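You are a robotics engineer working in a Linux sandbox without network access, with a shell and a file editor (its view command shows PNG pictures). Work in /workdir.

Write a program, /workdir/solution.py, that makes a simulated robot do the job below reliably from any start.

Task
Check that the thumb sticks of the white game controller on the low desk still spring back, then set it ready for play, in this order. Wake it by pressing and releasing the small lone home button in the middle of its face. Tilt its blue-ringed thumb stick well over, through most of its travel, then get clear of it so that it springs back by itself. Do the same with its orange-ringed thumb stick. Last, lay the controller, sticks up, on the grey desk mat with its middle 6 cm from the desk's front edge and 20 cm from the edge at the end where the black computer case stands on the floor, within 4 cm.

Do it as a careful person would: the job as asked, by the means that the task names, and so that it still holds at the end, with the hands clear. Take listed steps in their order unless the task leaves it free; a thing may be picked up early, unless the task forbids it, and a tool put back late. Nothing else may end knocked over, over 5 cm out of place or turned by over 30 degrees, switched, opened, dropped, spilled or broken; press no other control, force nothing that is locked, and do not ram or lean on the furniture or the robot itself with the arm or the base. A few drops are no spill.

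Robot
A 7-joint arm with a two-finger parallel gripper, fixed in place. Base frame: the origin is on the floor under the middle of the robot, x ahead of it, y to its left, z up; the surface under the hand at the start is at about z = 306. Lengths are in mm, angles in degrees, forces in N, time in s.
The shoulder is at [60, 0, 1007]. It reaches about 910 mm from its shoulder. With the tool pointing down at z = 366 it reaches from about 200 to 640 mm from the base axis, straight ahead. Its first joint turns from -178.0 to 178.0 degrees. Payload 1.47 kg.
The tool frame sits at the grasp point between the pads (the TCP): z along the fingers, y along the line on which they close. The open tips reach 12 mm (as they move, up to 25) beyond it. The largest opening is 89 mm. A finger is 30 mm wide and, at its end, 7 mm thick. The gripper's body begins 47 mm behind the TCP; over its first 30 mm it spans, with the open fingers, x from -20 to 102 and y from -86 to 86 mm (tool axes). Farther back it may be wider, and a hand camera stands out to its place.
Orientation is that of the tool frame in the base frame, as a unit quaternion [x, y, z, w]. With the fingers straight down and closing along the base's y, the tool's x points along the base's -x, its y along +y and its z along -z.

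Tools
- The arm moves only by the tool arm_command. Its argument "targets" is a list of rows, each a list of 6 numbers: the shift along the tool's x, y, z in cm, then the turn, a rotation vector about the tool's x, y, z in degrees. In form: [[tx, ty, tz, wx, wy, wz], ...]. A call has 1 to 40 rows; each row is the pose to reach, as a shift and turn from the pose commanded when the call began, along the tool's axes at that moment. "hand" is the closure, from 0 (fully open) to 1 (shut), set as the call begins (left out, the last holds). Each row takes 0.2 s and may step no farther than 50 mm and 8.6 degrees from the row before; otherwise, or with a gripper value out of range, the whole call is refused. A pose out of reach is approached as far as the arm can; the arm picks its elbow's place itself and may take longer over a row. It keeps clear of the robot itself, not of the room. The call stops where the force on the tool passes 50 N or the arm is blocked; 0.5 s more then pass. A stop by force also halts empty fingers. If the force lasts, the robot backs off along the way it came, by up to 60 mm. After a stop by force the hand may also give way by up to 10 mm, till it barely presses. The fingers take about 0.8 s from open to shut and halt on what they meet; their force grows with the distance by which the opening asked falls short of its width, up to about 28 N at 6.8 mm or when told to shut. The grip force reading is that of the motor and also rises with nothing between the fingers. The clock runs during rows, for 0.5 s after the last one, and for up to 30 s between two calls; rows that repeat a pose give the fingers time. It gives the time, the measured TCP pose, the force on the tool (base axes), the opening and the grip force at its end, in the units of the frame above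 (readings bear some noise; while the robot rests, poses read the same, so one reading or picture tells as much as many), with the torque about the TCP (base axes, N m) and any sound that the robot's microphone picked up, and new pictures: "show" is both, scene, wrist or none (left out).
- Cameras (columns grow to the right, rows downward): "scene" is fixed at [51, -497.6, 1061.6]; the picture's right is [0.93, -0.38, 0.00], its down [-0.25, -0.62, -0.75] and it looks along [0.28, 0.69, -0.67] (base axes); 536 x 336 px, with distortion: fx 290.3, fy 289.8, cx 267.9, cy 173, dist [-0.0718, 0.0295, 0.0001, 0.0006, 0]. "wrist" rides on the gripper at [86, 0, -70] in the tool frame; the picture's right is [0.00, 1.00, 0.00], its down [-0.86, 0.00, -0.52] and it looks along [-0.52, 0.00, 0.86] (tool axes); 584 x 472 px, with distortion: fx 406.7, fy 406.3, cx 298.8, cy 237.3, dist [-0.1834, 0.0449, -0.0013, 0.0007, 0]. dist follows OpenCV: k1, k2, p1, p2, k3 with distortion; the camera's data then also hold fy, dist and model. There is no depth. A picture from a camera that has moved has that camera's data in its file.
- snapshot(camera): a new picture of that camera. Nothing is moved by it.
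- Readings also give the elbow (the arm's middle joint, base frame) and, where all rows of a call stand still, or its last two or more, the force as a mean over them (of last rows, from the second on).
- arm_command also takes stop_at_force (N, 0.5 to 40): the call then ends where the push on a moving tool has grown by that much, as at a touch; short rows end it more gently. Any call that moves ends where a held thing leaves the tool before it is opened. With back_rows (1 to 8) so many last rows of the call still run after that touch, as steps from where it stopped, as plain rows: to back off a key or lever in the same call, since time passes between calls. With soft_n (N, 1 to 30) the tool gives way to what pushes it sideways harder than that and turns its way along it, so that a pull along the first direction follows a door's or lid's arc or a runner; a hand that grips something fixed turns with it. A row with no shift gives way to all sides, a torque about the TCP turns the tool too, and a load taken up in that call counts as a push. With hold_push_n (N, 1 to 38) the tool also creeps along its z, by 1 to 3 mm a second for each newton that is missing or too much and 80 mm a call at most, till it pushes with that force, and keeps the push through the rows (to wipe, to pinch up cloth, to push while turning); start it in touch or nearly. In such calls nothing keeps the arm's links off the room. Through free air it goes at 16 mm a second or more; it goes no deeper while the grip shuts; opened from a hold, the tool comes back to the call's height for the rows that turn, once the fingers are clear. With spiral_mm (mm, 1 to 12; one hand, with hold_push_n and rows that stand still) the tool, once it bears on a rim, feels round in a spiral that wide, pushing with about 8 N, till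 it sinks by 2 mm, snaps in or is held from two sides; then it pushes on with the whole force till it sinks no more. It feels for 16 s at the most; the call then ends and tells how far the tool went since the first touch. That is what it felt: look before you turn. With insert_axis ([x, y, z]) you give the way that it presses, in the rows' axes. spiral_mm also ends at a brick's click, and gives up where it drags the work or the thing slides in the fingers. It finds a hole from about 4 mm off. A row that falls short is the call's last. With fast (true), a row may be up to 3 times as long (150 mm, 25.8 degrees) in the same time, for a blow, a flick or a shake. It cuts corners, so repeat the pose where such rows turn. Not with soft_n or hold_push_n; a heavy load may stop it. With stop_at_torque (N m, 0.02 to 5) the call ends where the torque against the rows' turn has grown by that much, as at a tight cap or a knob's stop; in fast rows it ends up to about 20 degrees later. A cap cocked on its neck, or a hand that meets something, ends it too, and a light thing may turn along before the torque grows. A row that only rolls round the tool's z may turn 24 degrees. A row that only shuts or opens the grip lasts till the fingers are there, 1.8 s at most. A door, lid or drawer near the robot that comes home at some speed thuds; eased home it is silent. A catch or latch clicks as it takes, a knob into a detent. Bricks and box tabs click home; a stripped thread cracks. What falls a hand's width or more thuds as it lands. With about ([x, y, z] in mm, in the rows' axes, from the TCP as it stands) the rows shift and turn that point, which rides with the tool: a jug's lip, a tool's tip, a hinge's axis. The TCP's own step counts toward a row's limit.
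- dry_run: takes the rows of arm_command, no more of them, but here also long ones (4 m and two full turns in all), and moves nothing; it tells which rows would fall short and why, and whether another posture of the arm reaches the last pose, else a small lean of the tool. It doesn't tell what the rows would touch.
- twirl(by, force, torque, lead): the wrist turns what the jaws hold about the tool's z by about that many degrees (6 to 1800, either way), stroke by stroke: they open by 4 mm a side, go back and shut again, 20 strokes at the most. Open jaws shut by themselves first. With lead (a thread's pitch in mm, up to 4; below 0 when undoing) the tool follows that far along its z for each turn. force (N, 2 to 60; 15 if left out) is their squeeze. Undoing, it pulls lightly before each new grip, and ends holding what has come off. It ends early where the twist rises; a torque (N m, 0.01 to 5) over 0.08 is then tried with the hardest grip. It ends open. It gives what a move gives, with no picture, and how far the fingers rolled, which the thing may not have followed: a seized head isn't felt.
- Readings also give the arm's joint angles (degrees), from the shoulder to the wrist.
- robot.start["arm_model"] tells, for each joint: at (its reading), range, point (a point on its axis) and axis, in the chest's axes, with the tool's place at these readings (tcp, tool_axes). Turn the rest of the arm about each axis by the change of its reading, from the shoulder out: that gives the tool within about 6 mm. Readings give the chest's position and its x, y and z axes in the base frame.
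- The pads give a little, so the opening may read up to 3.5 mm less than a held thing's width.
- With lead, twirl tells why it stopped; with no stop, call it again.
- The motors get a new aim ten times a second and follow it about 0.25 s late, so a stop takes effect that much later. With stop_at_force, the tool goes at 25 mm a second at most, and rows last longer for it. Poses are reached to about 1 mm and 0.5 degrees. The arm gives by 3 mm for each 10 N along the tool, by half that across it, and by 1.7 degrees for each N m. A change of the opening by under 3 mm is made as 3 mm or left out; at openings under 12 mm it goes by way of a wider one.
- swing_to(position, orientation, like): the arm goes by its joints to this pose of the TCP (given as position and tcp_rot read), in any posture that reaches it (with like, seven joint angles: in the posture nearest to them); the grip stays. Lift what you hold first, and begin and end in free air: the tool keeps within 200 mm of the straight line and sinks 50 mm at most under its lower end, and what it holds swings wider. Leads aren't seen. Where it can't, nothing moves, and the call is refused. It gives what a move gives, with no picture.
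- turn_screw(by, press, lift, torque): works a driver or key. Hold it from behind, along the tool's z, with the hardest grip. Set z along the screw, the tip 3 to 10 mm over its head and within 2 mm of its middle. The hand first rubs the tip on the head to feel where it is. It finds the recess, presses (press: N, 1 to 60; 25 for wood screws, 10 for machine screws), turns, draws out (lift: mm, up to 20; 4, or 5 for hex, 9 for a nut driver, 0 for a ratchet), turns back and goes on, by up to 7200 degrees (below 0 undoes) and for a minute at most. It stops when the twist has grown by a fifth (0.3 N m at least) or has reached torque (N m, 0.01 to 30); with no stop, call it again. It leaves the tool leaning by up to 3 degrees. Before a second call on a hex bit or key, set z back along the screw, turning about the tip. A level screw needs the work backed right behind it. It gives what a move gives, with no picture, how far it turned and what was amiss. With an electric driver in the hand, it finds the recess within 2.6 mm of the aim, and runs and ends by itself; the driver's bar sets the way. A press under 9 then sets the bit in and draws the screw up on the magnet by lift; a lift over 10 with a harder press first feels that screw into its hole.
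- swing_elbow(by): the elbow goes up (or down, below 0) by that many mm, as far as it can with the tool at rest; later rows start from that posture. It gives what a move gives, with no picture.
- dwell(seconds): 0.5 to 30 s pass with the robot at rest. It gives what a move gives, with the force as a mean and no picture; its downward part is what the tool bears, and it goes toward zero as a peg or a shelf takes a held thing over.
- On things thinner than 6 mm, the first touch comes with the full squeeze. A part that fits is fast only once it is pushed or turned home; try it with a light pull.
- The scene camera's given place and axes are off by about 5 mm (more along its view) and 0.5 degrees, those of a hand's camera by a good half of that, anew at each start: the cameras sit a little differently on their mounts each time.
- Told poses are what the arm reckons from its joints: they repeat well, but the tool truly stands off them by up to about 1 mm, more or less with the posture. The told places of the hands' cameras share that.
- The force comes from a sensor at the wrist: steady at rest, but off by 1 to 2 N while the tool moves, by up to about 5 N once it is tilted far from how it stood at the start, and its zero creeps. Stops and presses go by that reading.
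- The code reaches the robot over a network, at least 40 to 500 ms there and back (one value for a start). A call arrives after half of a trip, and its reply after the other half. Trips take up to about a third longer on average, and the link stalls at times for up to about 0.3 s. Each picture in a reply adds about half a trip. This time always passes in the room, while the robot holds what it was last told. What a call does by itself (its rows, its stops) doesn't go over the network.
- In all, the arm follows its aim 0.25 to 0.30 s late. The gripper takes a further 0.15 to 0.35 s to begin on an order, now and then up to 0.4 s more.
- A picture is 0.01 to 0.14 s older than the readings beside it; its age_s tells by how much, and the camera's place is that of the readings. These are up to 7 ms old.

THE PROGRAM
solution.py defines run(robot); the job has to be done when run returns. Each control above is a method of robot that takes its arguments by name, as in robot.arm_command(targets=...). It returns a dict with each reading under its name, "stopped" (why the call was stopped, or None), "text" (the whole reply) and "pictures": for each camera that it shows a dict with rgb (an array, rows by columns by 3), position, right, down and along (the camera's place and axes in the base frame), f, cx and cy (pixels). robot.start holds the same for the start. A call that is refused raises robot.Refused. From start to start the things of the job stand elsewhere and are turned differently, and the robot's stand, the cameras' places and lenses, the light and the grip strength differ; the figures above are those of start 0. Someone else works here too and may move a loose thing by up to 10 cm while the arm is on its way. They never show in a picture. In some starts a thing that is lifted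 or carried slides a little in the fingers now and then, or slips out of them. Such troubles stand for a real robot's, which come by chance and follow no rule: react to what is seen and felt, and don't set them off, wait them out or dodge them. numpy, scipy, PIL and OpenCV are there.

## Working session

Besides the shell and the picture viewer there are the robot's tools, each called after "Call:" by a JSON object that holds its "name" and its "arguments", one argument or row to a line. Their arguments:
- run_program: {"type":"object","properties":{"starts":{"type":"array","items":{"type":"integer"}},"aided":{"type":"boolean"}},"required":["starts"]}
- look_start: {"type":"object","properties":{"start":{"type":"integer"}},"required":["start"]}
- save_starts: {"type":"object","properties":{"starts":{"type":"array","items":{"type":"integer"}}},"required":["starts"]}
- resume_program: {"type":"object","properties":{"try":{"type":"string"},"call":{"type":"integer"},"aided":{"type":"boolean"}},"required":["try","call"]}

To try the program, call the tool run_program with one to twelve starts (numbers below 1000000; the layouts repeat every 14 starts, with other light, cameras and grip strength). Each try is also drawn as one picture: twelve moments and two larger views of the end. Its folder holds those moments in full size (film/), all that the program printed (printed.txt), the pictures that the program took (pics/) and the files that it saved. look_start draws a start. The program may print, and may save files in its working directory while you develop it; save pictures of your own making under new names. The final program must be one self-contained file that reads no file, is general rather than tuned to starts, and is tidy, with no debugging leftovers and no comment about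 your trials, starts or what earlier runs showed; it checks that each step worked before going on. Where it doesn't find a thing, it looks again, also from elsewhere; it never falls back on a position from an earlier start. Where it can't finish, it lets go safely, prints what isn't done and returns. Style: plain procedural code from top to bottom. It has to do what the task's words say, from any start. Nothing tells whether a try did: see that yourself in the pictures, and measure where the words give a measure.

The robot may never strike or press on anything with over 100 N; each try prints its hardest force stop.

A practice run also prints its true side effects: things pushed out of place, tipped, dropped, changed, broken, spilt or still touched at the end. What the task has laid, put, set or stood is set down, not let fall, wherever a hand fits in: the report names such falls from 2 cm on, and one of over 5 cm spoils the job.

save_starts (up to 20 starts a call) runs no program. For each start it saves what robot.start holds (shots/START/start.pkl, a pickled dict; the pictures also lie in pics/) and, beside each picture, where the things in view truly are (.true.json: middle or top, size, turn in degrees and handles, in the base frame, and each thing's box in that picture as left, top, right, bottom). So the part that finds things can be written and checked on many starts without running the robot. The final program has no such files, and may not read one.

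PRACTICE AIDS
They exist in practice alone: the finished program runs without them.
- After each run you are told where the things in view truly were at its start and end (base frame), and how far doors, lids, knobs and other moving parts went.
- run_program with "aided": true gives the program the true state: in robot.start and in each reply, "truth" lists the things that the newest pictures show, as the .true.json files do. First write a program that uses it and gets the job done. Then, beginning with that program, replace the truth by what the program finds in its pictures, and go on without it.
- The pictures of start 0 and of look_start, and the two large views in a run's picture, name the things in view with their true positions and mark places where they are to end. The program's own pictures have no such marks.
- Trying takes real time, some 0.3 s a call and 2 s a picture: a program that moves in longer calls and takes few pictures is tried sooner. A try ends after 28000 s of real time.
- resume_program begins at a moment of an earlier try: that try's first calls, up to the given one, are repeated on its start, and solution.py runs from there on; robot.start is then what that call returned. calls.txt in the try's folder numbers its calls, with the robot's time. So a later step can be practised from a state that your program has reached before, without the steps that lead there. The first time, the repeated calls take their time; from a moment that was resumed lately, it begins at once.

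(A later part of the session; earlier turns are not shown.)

Call:
{"name": "run_program", "arguments": {
  "starts": [207,208,209,210,211,212,213,214]
}}

```text
start 207: the program ran to its end; ended at 112 s after 47 calls; force stops 0; side effects: none; picture: runs/013_start207/film.png
truly, at the start (base frame, mm): controller home button middle [499.0, 182.0, 351.0], slid to -0.0 (shut 0.0, open 2.0); blue thumb stick middle [468.0, 194.0, 360.0], turned to -0.0 degrees (shut 0.0, open 22.0); orange thumb stick middle [508.0, 154.0, 360.0], turned to -0.0 degrees (shut 0.0, open 22.0); game controller middle [480.0, 163.0, 330.0], turned -45.0 degrees; desk mat top [594.0, 50.0, 309.0], turned -45.0 degrees; controller one button middle [522.0, 137.0, 351.0], slid to -0.0 (shut 0.0, open 2.0); controller two button middle [534.0, 138.0, 351.0], slid to -0.0 (shut 0.0, open 2.0); controller three button middle [523.0, 149.0, 351.0], slid to -0.0 (shut 0.0, open 2.0); controller four button middle [535.0, 150.0, 351.0], slid to -0.0 (shut 0.0, open 2.0); next bumper middle [541.0, 167.0, 346.0], slid to -0.0 (shut 0.0, open 1.0); direction pad middle [461.0, 213.0, 351.0], slid to -0.0 (shut 0.0, open 2.0); back bumper middle [484.0, 223.0, 346.0], slid to -0.0 (shut 0.0, open 1.0); second control key middle [582.0, 167.0, 332.0], slid to -0.0 (shut 0.0, open 4.0); function key middle [564.0, 185.0, 332.0], slid to -0.0 (shut 0.0, open 4.0); down arrow key middle [614.0, 133.0, 332.0], slid to -0.0 (shut 0.0, open 4.0); second alt key middle [548.0, 202.0, 332.0], slid to -0.0 (shut 0.0, open 4.0)
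truly, at the end (base frame, mm): controller home button middle [594.0, 88.0, 351.0], slid to -0.0 (shut 0.0, open 2.0); blue thumb stick middle [563.0, 100.0, 360.0], turned to -0.1 degrees (shut 0.0, open 22.0); orange thumb stick middle [604.0, 60.0, 360.0], turned to 0.0 degrees (shut 0.0, open 22.0); game controller middle [575.0, 69.0, 330.0], turned -44.0 degrees; desk mat top [594.0, 50.0, 309.0], turned -45.0 degrees; direction pad middle [556.0, 119.0, 351.0], slid to -0.0 (shut 0.0, open 2.0); back bumper middle [579.0, 130.0, 346.0], slid to -0.0 (shut 0.0, open 1.0); controller three button middle [619.0, 56.0, 351.0], slid to -0.0 (shut 0.0, open 2.0); controller one button middle [618.0, 44.0, 351.0], slid to -0.0 (shut 0.0, open 2.0); controller four button middle [631.0, 57.0, 351.0], slid to -0.0 (shut 0.0, open 2.0); brake trigger middle [579.0, 136.0, 337.0], slid to -0.0 (shut 0.0, open 4.0); controller two button middle [630.0, 45.0, 351.0], slid to -0.0 (shut 0.0, open 2.0); next bumper middle [636.0, 74.0, 346.0], slid to -0.0 (shut 0.0, open 1.0); down arrow key middle [614.0, 133.0, 332.0], slid to -0.0 (shut 0.0, open 4.0); back arrow key middle [601.0, 147.0, 332.0], slid to -0.0 (shut 0.0, open 4.0); forward arrow key middle [627.0, 120.0, 332.0], slid to -0.0 (shut 0.0, open 4.0)
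truly, parts that move: controller home button slides from 0 (shut) to 2 (open) mm: -0 at the start, -0 to -0 on the way, -0 at the end; blue thumb stick turns from 0 (shut) to 22 (open) degrees: -0 at the start, -1.4 to 22 on the way, -0.1 at the end; orange thumb stick turns from 0 (shut) to 22 (open) degrees: -0 at the start, -0 to 22 on the way, 0 at the end; controller one button slides from 0 (shut) to 2 (open) mm: -0 at the start, -0 to -0 on the way, -0 at the end; controller two button slides from 0 (shut) to 2 (open) mm: -0 at the start, -0 to -0 on the way, -0 at the end; controller three button slides from 0 (shut) to 2 (open) mm: -0 at the start, -0 to -0 on the way, -0 at the end; controller four button slides from 0 (shut) to 2 (open) mm: -0 at the start, -0 to -0 on the way, -0 at the end; next bumper slides from 0 (shut) to 1 (open) mm: -0 at the start, -0 to -0 on the way, -0 at the end
Done: the controller is awake, both sticks spring back, and it lies at its place.

start 208: the program ran to its end; ended at 129 s after 52 calls; force stops 0; side effects: none; picture: runs/013_start208/film.png
truly, at the start (base frame, mm): controller home button middle [464.0, 217.0, 351.0], slid to -0.0 (shut 0.0, open 2.0); blue thumb stick middle [433.0, 229.0, 360.0], turned to -0.0 degrees (shut 0.0, open 22.0); orange thumb stick middle [473.0, 189.0, 360.0], turned to -0.0 degrees (shut 0.0, open 22.0); game controller middle [445.0, 198.0, 330.0], turned -45.0 degrees; desk mat top [559.0, 85.0, 309.0], turned -45.0 degrees; monitor screen middle [581.0, 354.0, 524.0], turned to -0.0 degrees (shut -4.0, open 15.0); webcam middle [547.0, 400.0, 695.0], turned -45.0 degrees; webcam head middle [543.0, 395.0, 739.0], turned to -0.0 degrees (shut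 -60.0, open 60.0); direction pad middle [426.0, 248.0, 351.0], slid to -0.0 (shut 0.0, open 2.0); back bumper middle [449.0, 259.0, 346.0], slid to -0.0 (shut 0.0, open 1.0); controller three button middle [488.0, 185.0, 351.0], slid to -0.0 (shut 0.0, open 2.0); controller one button middle [487.0, 173.0, 351.0], slid to -0.0 (shut 0.0, open 2.0); controller four button middle [500.0, 185.0, 351.0], slid to -0.0 (shut 0.0, open 2.0); controller two button middle [499.0, 173.0, 351.0], slid to -0.0 (shut 0.0, open 2.0); brake trigger middle [449.0, 265.0, 337.0], slid to -0.0 (shut 0.0, open 4.0); next bumper middle [505.0, 202.0, 346.0], slid to -0.0 (shut 0.0, open 1.0)
truly, at the end (base frame, mm): controller home button middle [558.0, 125.0, 351.0], slid to -0.0 (shut 0.0, open 2.0); blue thumb stick middle [527.0, 137.0, 360.0], turned to -0.1 degrees (shut 0.0, open 22.0); orange thumb stick middle [567.0, 97.0, 360.0], turned to -0.1 degrees (shut 0.0, open 22.0); game controller middle [539.0, 106.0, 330.0], turned -45.0 degrees; desk mat top [559.0, 85.0, 309.0], turned -45.0 degrees; direction pad middle [520.0, 157.0, 351.0], slid to -0.0 (shut 0.0, open 2.0); back bumper middle [543.0, 167.0, 346.0], slid to -0.0 (shut 0.0, open 1.0); controller three button middle [582.0, 93.0, 351.0], slid to -0.0 (shut 0.0, open 2.0); controller one button middle [581.0, 81.0, 351.0], slid to -0.0 (shut 0.0, open 2.0); controller four button middle [594.0, 93.0, 351.0], slid to -0.0 (shut 0.0, open 2.0); brake trigger middle [544.0, 173.0, 337.0], slid to -0.0 (shut 0.0, open 4.0); controller two button middle [593.0, 81.0, 351.0], slid to -0.0 (shut 0.0, open 2.0); next bumper middle [599.0, 110.0, 346.0], slid to -0.0 (shut 0.0, open 1.0); back arrow key middle [566.0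, 182.0, 332.0], slid to -0.0 (shut 0.0, open 4.0); down arrow key middle [579.0, 169.0, 332.0], slid to -0.0 (shut 0.0, open 4.0); forward arrow key middle [592.0, 155.0, 332.0], slid to -0.0 (shut 0.0, open 4.0)
truly, parts that move: controller home button slides from 0 (shut) to 2 (open) mm: -0 at the start, -0 to 1.5 on the way, -0 at the end; blue thumb stick turns from 0 (shut) to 22 (open) degrees: -0 at the start, -1.5 to 22 on the way, -0.1 at the end; orange thumb stick turns from 0 (shut) to 22 (open) degrees: -0 at the start, -1.3 to 22 on the way, -0.1 at the end; monitor screen turns from -4 (shut) to 15 (open) degrees: -0 at the start, -0 to -0 on the way, -0 at the end; webcam head turns from -60 (shut) to 60 (open) degrees: -0 at the start, -0 to -0 on the way, -0 at the end; direction pad slides from 0 (shut) to 2 (open) mm: -0 at the start, -0 to -0 on the way, -0 at the end; back bumper slides from 0 (shut) to 1 (open) mm: -0 at the start, -0 to -0 on the way, -0 at the end; controller three button slides from 0 (shut) to 2 (open) mm: -0 at the start, -0 to -0 on the way, -0 at the end
Done: the controller is awake, both sticks spring back, and it lies at its place.

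start 209: the program ran to its end; ended at 128 s after 55 calls; force stops 0; side effects: none; picture: runs/013_start209/film.png
truly, at the start (base frame, mm): blue thumb stick middle [468.0, 194.0, 360.0], turned to -0.0 degrees (shut 0.0, open 22.0); orange thumb stick middle [508.0, 154.0, 360.0], turned to -0.0 degrees (shut 0.0, open 22.0); game controller middle [480.0, 163.0, 330.0], turned -45.0 degrees; desk mat top [594.0, 50.0, 309.0], turned -45.0 degrees; headset middle [321.0, 396.0, 370.0], turned -45.0 degrees; control key middle [419.0, 336.0, 332.0], slid to -0.0 (shut 0.0, open 4.0); shift key middle [439.0, 342.0, 333.0], slid to -0.0 (shut 0.0, open 4.0); menu key middle [435.0, 319.0, 332.0], slid to -0.0 (shut 0.0, open 4.0); caps lock key middle [449.0, 358.0, 334.0], slid to -0.0 (shut 0.0, open 4.0); tab key middle [461.0, 373.0, 335.0], slid to -0.0 (shut 0.0, open 4.0); accent key middle [471.0, 389.0, 336.0], slid to -0.0 (shut 0.0, open 4.0); letter a key middle [467.0, 340.0, 334.0], slid to -0.0 (shut 0.0, open 4.0); letter z key middle [460.0, 320.0, 333.0], slid to -0.0 (shut 0.0, open 4.0); alt key middle [451.0, 303.0, 332.0], slid to -0.0 (shut 0.0, open 4.0); letter q key middle [477.0, 356.0, 335.0], slid to -0.0 (shut 0.0, open 4.0); one key middle [484.0, 376.0, 336.0], slid to -0.0 (shut 0.0, open 4.0)
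truly, at the end (base frame, mm): controller home button middle [596.0, 91.0, 351.0], slid to -0.0 (shut 0.0, open 2.0); blue thumb stick middle [565.0, 103.0, 360.0], turned to -0.2 degrees (shut 0.0, open 22.0); orange thumb stick middle [605.0, 62.0, 360.0], turned to -0.2 degrees (shut 0.0, open 22.0); game controller middle [577.0, 72.0, 330.0], turned -45.0 degrees; desk mat top [594.0, 50.0, 309.0], turned -45.0 degrees; direction pad middle [558.0, 122.0, 351.0], slid to -0.0 (shut 0.0, open 2.0); back bumper middle [581.0, 132.0, 346.0], slid to -0.0 (shut 0.0, open 1.0); controller three button middle [620.0, 58.0, 351.0], slid to -0.0 (shut 0.0, open 2.0); controller one button middle [619.0, 46.0, 351.0], slid to -0.0 (shut 0.0, open 2.0); controller four button middle [632.0, 59.0, 351.0], slid to -0.0 (shut 0.0, open 2.0); brake trigger middle [582.0, 139.0, 337.0], slid to -0.0 (shut 0.0, open 4.0); controller two button middle [631.0, 47.0, 351.0], slid to -0.0 (shut 0.0, open 2.0); next bumper middle [637.0, 76.0, 346.0], slid to -0.0 (shut 0.0, open 1.0); back arrow key middle [601.0, 147.0, 332.0], slid to -0.0 (shut 0.0, open 4.0); down arrow key middle [614.0, 133.0, 332.0], slid to -0.0 (shut 0.0, open 4.0); forward arrow key middle [627.0, 120.0, 332.0], slid to -0.0 (shut 0.0, open 4.0)
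truly, parts that move: blue thumb stick turns from 0 (shut) to 22 (open) degrees: -0 at the start, -1.1 to 22 on the way, -0.2 at the end; orange thumb stick turns from 0 (shut) to 22 (open) degrees: -0 at the start, -1.1 to 22 on the way, -0.2 at the end; control key slides from 0 (shut) to 4 (open) mm: -0 at the start, -0 to -0 on the way, -0 at the end; shift key slides from 0 (shut) to 4 (open) mm: -0 at the start, -0 to -0 on the way, -0 at the end; menu key slides from 0 (shut) to 4 (open) mm: -0 at the start, -0 to -0 on the way, -0 at the end; caps lock key slides from 0 (shut) to 4 (open) mm: -0 at the start, -0 to -0 on the way, -0 at the end; tab key slides from 0 (shut) to 4 (open) mm: -0 at the start, -0 to -0 on the way, -0 at the end; accent key slides from 0 (shut) to 4 (open) mm: -0 at the start, -0 to -0 on the way, -0 at the end
Done: the controller is awake, both sticks spring back, and it lies at its place.

start 210: the program ran to its end; ended at 110 s after 49 calls; force stops 0; side effects: none; picture: runs/013_start210/film.png
truly, at the start (base frame, mm): controller home button middle [464.0, 147.0, 351.0], slid to -0.0 (shut 0.0, open 2.0); blue thumb stick middle [433.0, 159.0, 360.0], turned to -0.0 degrees (shut 0.0, open 22.0); orange thumb stick middle [473.0, 118.0, 360.0], turned to -0.0 degrees (shut 0.0, open 22.0); game controller middle [445.0, 127.0, 330.0], turned -45.0 degrees; desk mat top [559.0, 14.0, 309.0], turned -45.0 degrees; headset middle [286.0, 361.0, 370.0], turned -45.0 degrees; lamp cord middle [116.0, 420.0, 359.0]; control key middle [383.0, 301.0, 332.0], slid to -0.0 (shut 0.0, open 4.0); caps lock key middle [413.0, 323.0, 334.0], slid to -0.0 (shut 0.0, open 4.0); shift key middle [403.0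, 307.0, 333.0], slid to -0.0 (shut 0.0, open 4.0); tab key middle [425.0, 338.0, 335.0], slid to -0.0 (shut 0.0, open 4.0); accent key middle [435.0, 354.0, 336.0], slid to -0.0 (shut 0.0, open 4.0); menu key middle [400.0, 284.0, 332.0], slid to -0.0 (shut 0.0, open 4.0); escape key middle [451.0, 369.0, 337.0], slid to -0.0 (shut 0.0, open 4.0); one key middle [448.0, 340.0, 336.0], slid to -0.0 (shut 0.0, open 4.0); clamp lamp button middle [261.0, 485.0, 266.0], slid to -0.0 (shut 0.0, open 2.0)
truly, at the end (base frame, mm): controller home button middle [557.0, 55.0, 351.0], slid to -0.0 (shut 0.0, open 2.0); blue thumb stick middle [526.0, 67.0, 360.0], turned to -0.1 degrees (shut 0.0, open 22.0); orange thumb stick middle [567.0, 27.0, 360.0], turned to -0.1 degrees (shut 0.0, open 22.0); game controller middle [538.0, 36.0, 330.0], turned -44.0 degrees; desk mat top [559.0, 14.0, 309.0], turned -45.0 degrees; direction pad middle [519.0, 86.0, 351.0], slid to -0.0 (shut 0.0, open 2.0); back bumper middle [542.0, 97.0, 346.0], slid to -0.0 (shut 0.0, open 1.0); controller three button middle [582.0, 23.0, 351.0], slid to -0.0 (shut 0.0, open 2.0); controller one button middle [581.0, 11.0, 351.0], slid to -0.0 (shut 0.0, open 2.0); controller four button middle [594.0, 24.0, 351.0], slid to -0.0 (shut 0.0, open 2.0); brake trigger middle [542.0, 103.0, 337.0], slid to -0.0 (shut 0.0, open 4.0); controller two button middle [593.0, 12.0, 351.0], slid to -0.0 (shut 0.0, open 2.0); next bumper middle [599.0, 41.0, 346.0], slid to -0.0 (shut 0.0, open 1.0); back arrow key middle [566.0, 111.0, 332.0], slid to -0.0 (shut 0.0, open 4.0); down arrow key middle [579.0, 98.0, 332.0], slid to -0.0 (shut 0.0, open 4.0); forward arrow key middle [592.0, 85.0, 332.0],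 slid to -0.0 (shut 0.0, open 4.0)
truly, parts that move: controller home button slides from 0 (shut) to 2 (open) mm: -0 at the start, -0 to -0 on the way, -0 at the end; blue thumb stick turns from 0 (shut) to 22 (open) degrees: -0 at the start, -1.3 to 22 on the way, -0.1 at the end; orange thumb stick turns from 0 (shut) to 22 (open) degrees: -0 at the start, -1.5 to 22 on the way, -0.1 at the end; control key slides from 0 (shut) to 4 (open) mm: -0 at the start, -0 to -0 on the way, -0 at the end; caps lock key slides from 0 (shut) to 4 (open) mm: -0 at the start, -0 to -0 on the way, -0 at the end; shift key slides from 0 (shut) to 4 (open) mm: -0 at the start, -0 to -0 on the way, -0 at the end; tab key slides from 0 (shut) to 4 (open) mm: -0 at the start, -0 to -0 on the way, -0 at the end; accent key slides from 0 (shut) to 4 (open) mm: -0 at the start, -0 to -0 on the way, -0 at the end
Done: the controller is awake, both sticks spring back, and it lies at its place.

start 211: the program ran to its end; ended at 118 s after 55 calls; force stops 0; side effects: none; picture: runs/013_start211/film.png
truly, at the start (base frame, mm): controller home button middle [464.0, 217.0, 351.0], slid to -0.0 (shut 0.0, open 2.0); blue thumb stick middle [433.0, 229.0, 360.0], turned to -0.0 degrees (shut 0.0, open 22.0); orange thumb stick middle [473.0, 189.0, 360.0], turned to -0.0 degrees (shut 0.0, open 22.0); game controller middle [445.0, 198.0, 330.0], turned -45.0 degrees; desk mat top [559.0, 85.0, 309.0], turned -45.0 degrees; monitor screen middle [581.0, 354.0, 524.0], turned to -0.0 degrees (shut -4.0, open 15.0); direction pad middle [426.0, 248.0, 351.0], slid to -0.0 (shut 0.0, open 2.0); webcam middle [547.0, 400.0, 695.0], turned -45.0 degrees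; back bumper middle [449.0, 259.0, 346.0], slid to -0.0 (shut 0.0, open 1.0); webcam head middle [543.0, 395.0, 739.0], turned to -0.0 degrees (shut -60.0, open 60.0); brake trigger middle [449.0, 265.0, 337.0], slid to -0.0 (shut 0.0, open 4.0); controller three button middle [488.0, 185.0, 351.0], slid to -0.0 (shut 0.0, open 2.0); controller one button middle [487.0, 173.0, 351.0], slid to -0.0 (shut 0.0, open 2.0); controller four button middle [500.0, 185.0, 351.0], slid to -0.0 (shut 0.0, open 2.0); space key middle [464.0, 288.0, 332.0], slid to -0.0 (shut 0.0, open 4.0); next bumper middle [505.0, 202.0, 346.0], slid to -0.0 (shut 0.0, open 1.0)
truly, at the end (base frame, mm): controller home button middle [558.0, 127.0, 351.0], slid to -0.0 (shut 0.0, open 2.0); blue thumb stick middle [527.0, 139.0, 360.0], turned to -0.1 degrees (shut 0.0, open 22.0); orange thumb stick middle [567.0, 98.0, 360.0], turned to -0.0 degrees (shut 0.0, open 22.0); game controller middle [539.0, 107.0, 330.0], turned -45.0 degrees; desk mat top [559.0, 85.0, 309.0], turned -45.0 degrees; direction pad middle [520.0, 158.0, 351.0], slid to -0.0 (shut 0.0, open 2.0); back bumper middle [543.0, 168.0, 346.0], slid to -0.0 (shut 0.0, open 1.0); controller three button middle [582.0, 94.0, 351.0], slid to -0.0 (shut 0.0, open 2.0); controller one button middle [581.0, 82.0, 351.0], slid to -0.0 (shut 0.0, open 2.0); controller four button middle [594.0, 95.0, 351.0], slid to -0.0 (shut 0.0, open 2.0); brake trigger middle [543.0, 175.0, 337.0], slid to -0.0 (shut 0.0, open 4.0); controller two button middle [593.0, 83.0, 351.0], slid to -0.0 (shut 0.0, open 2.0); next bumper middle [599.0, 112.0, 346.0], slid to -0.0 (shut 0.0, open 1.0); back arrow key middle [566.0, 182.0, 332.0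], slid to -0.0 (shut 0.0, open 4.0); down arrow key middle [579.0, 169.0, 332.0], slid to -0.0 (shut 0.0, open 4.0); forward arrow key middle [591.0, 155.0, 332.0], slid to -0.0 (shut 0.0, open 4.0)
truly, parts that move: controller home button slides from 0 (shut) to 2 (open) mm: -0 at the start, -0 to 1.5 on the way, -0 at the end; blue thumb stick turns from 0 (shut) to 22 (open) degrees: -0 at the start, -1.4 to 19.6 on the way, -0.1 at the end; orange thumb stick turns from 0 (shut) to 22 (open) degrees: -0 at the start, -1.6 to 21.8 on the way, -0 at the end; monitor screen turns from -4 (shut) to 15 (open) degrees: -0 at the start, -0 to -0 on the way, -0 at the end; direction pad slides from 0 (shut) to 2 (open) mm: -0 at the start, -0 to -0 on the way, -0 at the end; back bumper slides from 0 (shut) to 1 (open) mm: -0 at the start, -0 to -0 on the way, -0 at the end; webcam head turns from -60 (shut) to 60 (open) degrees: -0 at the start, -0 to -0 on the way, -0 at the end; brake trigger slides from 0 (shut) to 4 (open) mm: -0 at the start, -0 to -0 on the way, -0 at the end
Done: the controller is awake, both sticks spring back, and it lies at its place.

start 212: the program ran to its end; ended at 115 s after 54 calls; force stops 0; side effects: none; picture: runs/013_start212/film.png
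truly, at the start (base frame, mm): controller home button middle [499.0, 182.0, 351.0], slid to -0.0 (shut 0.0, open 2.0); blue thumb stick middle [468.0, 194.0, 360.0], turned to -0.0 degrees (shut 0.0, open 22.0); orange thumb stick middle [508.0, 154.0, 360.0], turned to -0.0 degrees (shut 0.0, open 22.0); game controller middle [480.0, 163.0, 330.0], turned -45.0 degrees; desk mat top [594.0, 50.0, 309.0], turned -45.0 degrees; webcam middle [582.0, 365.0, 695.0], turned -45.0 degrees; webcam head middle [578.0, 360.0, 739.0], turned to -0.0 degrees (shut -60.0, open 60.0); monitor screen middle [616.0, 319.0, 524.0], turned to -0.0 degrees (shut -4.0, open 15.0); direction pad middle [461.0, 213.0, 351.0], slid to -0.0 (shut 0.0, open 2.0); back bumper middle [484.0, 223.0, 346.0], slid to -0.0 (shut 0.0, open 1.0); headset middle [321.0, 396.0, 370.0], turned -45.0 degrees; brake trigger middle [485.0, 230.0, 337.0], slid to -0.0 (shut 0.0, open 4.0); alt key middle [451.0, 303.0, 332.0], slid to -0.0 (shut 0.0, open 4.0); menu key middle [435.0, 319.0, 332.0], slid to -0.0 (shut 0.0, open 4.0); control key middle [419.0, 336.0, 332.0], slid to -0.0 (shut 0.0, open 4.0); letter z key middle [460.0, 320.0, 333.0], slid to -0.0 (shut 0.0, open 4.0)
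truly, at the end (base frame, mm): controller home button middle [595.0, 91.0, 351.0], slid to -0.0 (shut 0.0, open 2.0); blue thumb stick middle [564.0, 103.0, 360.0], turned to -0.1 degrees (shut 0.0, open 22.0); orange thumb stick middle [605.0, 62.0, 360.0], turned to -0.0 degrees (shut 0.0, open 22.0); game controller middle [576.0, 72.0, 330.0], turned -45.0 degrees; desk mat top [594.0, 50.0, 309.0], turned -45.0 degrees; direction pad middle [557.0, 122.0, 351.0], slid to -0.0 (shut 0.0, open 2.0); back bumper middle [581.0, 132.0, 346.0], slid to -0.0 (shut 0.0, open 1.0); controller three button middle [619.0, 58.0, 351.0], slid to -0.0 (shut 0.0, open 2.0); controller one button middle [619.0, 46.0, 351.0], slid to -0.0 (shut 0.0, open 2.0); controller four button middle [631.0, 59.0, 351.0], slid to -0.0 (shut 0.0, open 2.0); brake trigger middle [581.0, 139.0, 337.0], slid to -0.0 (shut 0.0, open 4.0); controller two button middle [631.0, 47.0, 351.0], slid to -0.0 (shut 0.0, open 2.0); next bumper middle [637.0, 75.0, 346.0], slid to -0.0 (shut 0.0, open 1.0); back arrow key middle [601.0, 147.0, 332.0], slid to -0.0 (shut 0.0, open 4.0); down arrow key middle [614.0, 133.0, 332.0], slid to -0.0 (shut 0.0, open 4.0); forward arrow key middle [627.0, 120.0, 332.0], slid to -0.0 (shut 0.0, open 4.0)
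truly, parts that move: controller home button slides from 0 (shut) to 2 (open) mm: -0 at the start, -0 to 1.5 on the way, -0 at the end; blue thumb stick turns from 0 (shut) to 22 (open) degrees: -0 at the start, -0.9 to 22 on the way, -0.1 at the end; orange thumb stick turns from 0 (shut) to 22 (open) degrees: -0 at the start, -1.5 to 22 on the way, -0 at the end; webcam head turns from -60 (shut) to 60 (open) degrees: -0 at the start, -0 to -0 on the way, -0 at the end; monitor screen turns from -4 (shut) to 15 (open) degrees: -0 at the start, -0 to -0 on the way, -0 at the end; direction pad slides from 0 (shut) to 2 (open) mm: -0 at the start, -0 to -0 on the way, -0 at the end; back bumper slides from 0 (shut) to 1 (open) mm: -0 at the start, -0 to -0 on the way, -0 at the end; brake trigger slides from 0 (shut) to 4 (open) mm: -0 at the start, -0 to -0 on the way, -0 at the end
Done: the controller is awake, both sticks spring back, and it lies at its place.

start 213: the program ran to its end; ended at 115 s after 55 calls; force stops 0; side effects: none; picture: runs/013_start213/film.png
truly, at the start (base frame, mm): controller home button middle [464.0, 147.0, 351.0], slid to -0.0 (shut 0.0, open 2.0); blue thumb stick middle [433.0, 159.0, 360.0], turned to -0.0 degrees (shut 0.0, open 22.0); orange thumb stick middle [473.0, 118.0, 360.0], turned to -0.0 degrees (shut 0.0, open 22.0); game controller middle [445.0, 127.0, 330.0], turned -45.0 degrees; desk mat top [559.0, 14.0, 309.0], turned -45.0 degrees; webcam middle [547.0, 329.0, 695.0], turned -45.0 degrees; webcam head middle [543.0, 324.0, 739.0], turned to -0.0 degrees (shut -60.0, open 60.0); monitor screen middle [581.0, 283.0, 524.0], turned to -0.0 degrees (shut -4.0, open 15.0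); direction pad middle [426.0, 178.0, 351.0], slid to -0.0 (shut 0.0, open 2.0); back bumper middle [449.0, 188.0, 346.0], slid to -0.0 (shut 0.0, open 1.0); headset middle [286.0, 361.0, 370.0], turned -45.0 degrees; brake trigger middle [449.0, 194.0, 337.0], slid to -0.0 (shut 0.0, open 4.0); alt key middle [416.0, 267.0, 332.0], slid to -0.0 (shut 0.0, open 4.0); menu key middle [400.0, 284.0, 332.0], slid to -0.0 (shut 0.0, open 4.0); controller one button middle [487.0, 102.0, 351.0], slid to -0.0 (shut 0.0, open 2.0); space key middle [464.0, 217.0, 332.0], slid to -0.0 (shut 0.0, open 4.0)
truly, at the end (base frame, mm): controller home button middle [556.0, 55.0, 351.0], slid to -0.0 (shut 0.0, open 2.0); blue thumb stick middle [525.0, 67.0, 360.0], turned to -0.2 degrees (shut 0.0, open 22.0); orange thumb stick middle [566.0, 26.0, 360.0], turned to -0.1 degrees (shut 0.0, open 22.0); game controller middle [537.0, 35.0, 330.0], turned -45.0 degrees; desk mat top [559.0, 14.0, 309.0], turned -45.0 degrees; direction pad middle [518.0, 86.0, 351.0], slid to -0.0 (shut 0.0, open 2.0); back bumper middle [541.0, 96.0, 346.0], slid to -0.0 (shut 0.0, open 1.0); controller three button middle [581.0, 22.0, 351.0], slid to -0.0 (shut 0.0, open 2.0); controller one button middle [580.0, 10.0, 351.0], slid to -0.0 (shut 0.0, open 2.0); controller four button middle [593.0, 23.0, 351.0], slid to -0.0 (shut 0.0, open 2.0); brake trigger middle [542.0, 103.0, 337.0], slid to -0.0 (shut 0.0, open 4.0); controller two button middle [592.0, 11.0, 351.0], slid to -0.0 (shut 0.0, open 2.0); next bumper middle [598.0, 40.0, 346.0], slid to -0.0 (shut 0.0, open 1.0); back arrow key middle [566.0, 111.0, 332.0], slid to -0.0 (shut 0.0, open 4.0); down arrow key middle [579.0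, 98.0, 332.0], slid to -0.0 (shut 0.0, open 4.0); forward arrow key middle [592.0, 85.0, 332.0], slid to -0.0 (shut 0.0, open 4.0)
truly, parts that move: controller home button slides from 0 (shut) to 2 (open) mm: -0 at the start, -0 to 1.5 on the way, -0 at the end; blue thumb stick turns from 0 (shut) to 22 (open) degrees: -0 at the start, -0.8 to 22 on the way, -0.2 at the end; orange thumb stick turns from 0 (shut) to 22 (open) degrees: -0 at the start, -1.4 to 20.9 on the way, -0.1 at the end; webcam head turns from -60 (shut) to 60 (open) degrees: -0 at the start, -0 to -0 on the way, -0 at the end; monitor screen turns from -4 (shut) to 15 (open) degrees: -0 at the start, -0 to -0 on the way, -0 at the end; direction pad slides from 0 (shut) to 2 (open) mm: -0 at the start, -0 to -0 on the way, -0 at the end; back bumper slides from 0 (shut) to 1 (open) mm: -0 at the start, -0 to -0 on the way, -0 at the end; brake trigger slides from 0 (shut) to 4 (open) mm: -0 at the start, -0 to -0 on the way, -0 at the end
Done: the controller is awake, both sticks spring back, and it lies at its place.

start 214: the program ran to its end; ended at 126 s after 50 calls; force stops 0; side effects: none; picture: runs/013_start214/film.png
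truly, at the start (base frame, mm): controller home button middle [464.0, 217.0, 351.0], slid to -0.0 (shut 0.0, open 2.0); blue thumb stick middle [433.0, 229.0, 360.0], turned to -0.0 degrees (shut 0.0, open 22.0); orange thumb stick middle [473.0, 189.0, 360.0], turned to -0.0 degrees (shut 0.0, open 22.0); game controller middle [445.0, 198.0, 330.0], turned -45.0 degrees; desk mat top [559.0, 85.0, 309.0], turned -45.0 degrees; controller one button middle [487.0, 173.0, 351.0], slid to -0.0 (shut 0.0, open 2.0); monitor screen middle [581.0, 354.0, 524.0], turned to -0.0 degrees (shut -4.0, open 15.0); controller three button middle [488.0, 185.0, 351.0], slid to -0.0 (shut 0.0, open 2.0); controller two button middle [499.0, 173.0, 351.0], slid to -0.0 (shut 0.0, open 2.0); controller four button middle [500.0, 185.0, 351.0], slid to -0.0 (shut 0.0, open 2.0); direction pad middle [426.0, 248.0, 351.0], slid to -0.0 (shut 0.0, open 2.0); next bumper middle [505.0, 202.0, 346.0], slid to -0.0 (shut 0.0, open 1.0); back bumper middle [449.0, 259.0, 346.0], slid to -0.0 (shut 0.0, open 1.0); throttle trigger middle [512.0, 203.0, 337.0], slid to -0.0 (shut 0.0, open 4.0); brake trigger middle [449.0, 265.0, 337.0], slid to -0.0 (shut 0.0, open 4.0); function key middle [529.0, 221.0, 332.0], slid to -0.0 (shut 0.0, open 4.0)
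truly, at the end (base frame, mm): controller home button middle [560.0, 125.0, 351.0], slid to -0.0 (shut 0.0, open 2.0); blue thumb stick middle [528.0, 136.0, 360.0], turned to -0.1 degrees (shut 0.0, open 22.0); orange thumb stick middle [569.0, 96.0, 360.0], turned to -0.1 degrees (shut 0.0, open 22.0); game controller middle [541.0, 105.0, 330.0], turned -44.0 degrees; desk mat top [559.0, 85.0, 309.0], turned -45.0 degrees; direction pad middle [521.0, 155.0, 351.0], slid to -0.0 (shut 0.0, open 2.0); back bumper middle [544.0, 166.0, 346.0], slid to -0.0 (shut 0.0, open 1.0); controller three button middle [584.0, 92.0, 351.0], slid to -0.0 (shut 0.0, open 2.0); controller one button middle [583.0, 80.0, 351.0], slid to -0.0 (shut 0.0, open 2.0); controller four button middle [596.0, 93.0, 351.0], slid to -0.0 (shut 0.0, open 2.0); brake trigger middle [545.0, 172.0, 337.0], slid to -0.0 (shut 0.0, open 4.0); controller two button middle [595.0, 81.0, 351.0], slid to -0.0 (shut 0.0, open 2.0); next bumper middle [601.0, 110.0, 346.0], slid to -0.0 (shut 0.0, open 1.0); down arrow key middle [579.0, 169.0, 332.0], slid to -0.0 (shut 0.0, open 4.0); back arrow key middle [566.0, 182.0, 332.0], slid to -0.0 (shut 0.0, open 4.0); forward arrow key middle [592.0, 155.0, 332.0], slid to -0.0 (shut 0.0, open 4.0)
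truly, parts that move: controller home button slides from 0 (shut) to 2 (open) mm: -0 at the start, -0 to -0 on the way, -0 at the end; blue thumb stick turns from 0 (shut) to 22 (open) degrees: -0 at the start, -1.2 to 22 on the way, -0.1 at the end; orange thumb stick turns from 0 (shut) to 22 (open) degrees: -0 at the start, -1.3 to 22 on the way, -0.1 at the end; controller one button slides from 0 (shut) to 2 (open) mm: -0 at the start, -0 to -0 on the way, -0 at the end; monitor screen turns from -4 (shut) to 15 (open) degrees: -0 at the start, -0 to -0 on the way, -0 at the end; controller three button slides from 0 (shut) to 2 (open) mm: -0 at the start, -0 to -0 on the way, -0 at the end; controller two button slides from 0 (shut) to 2 (open) mm: -0 at the start, -0 to -0 on the way, -0 at the end; controller four button slides from 0 (shut) to 2 (open) mm: -0 at the start, -0 to -0 on the way, -0 at the end
Done: the controller is awake, both sticks spring back, and it lies at its place.
```

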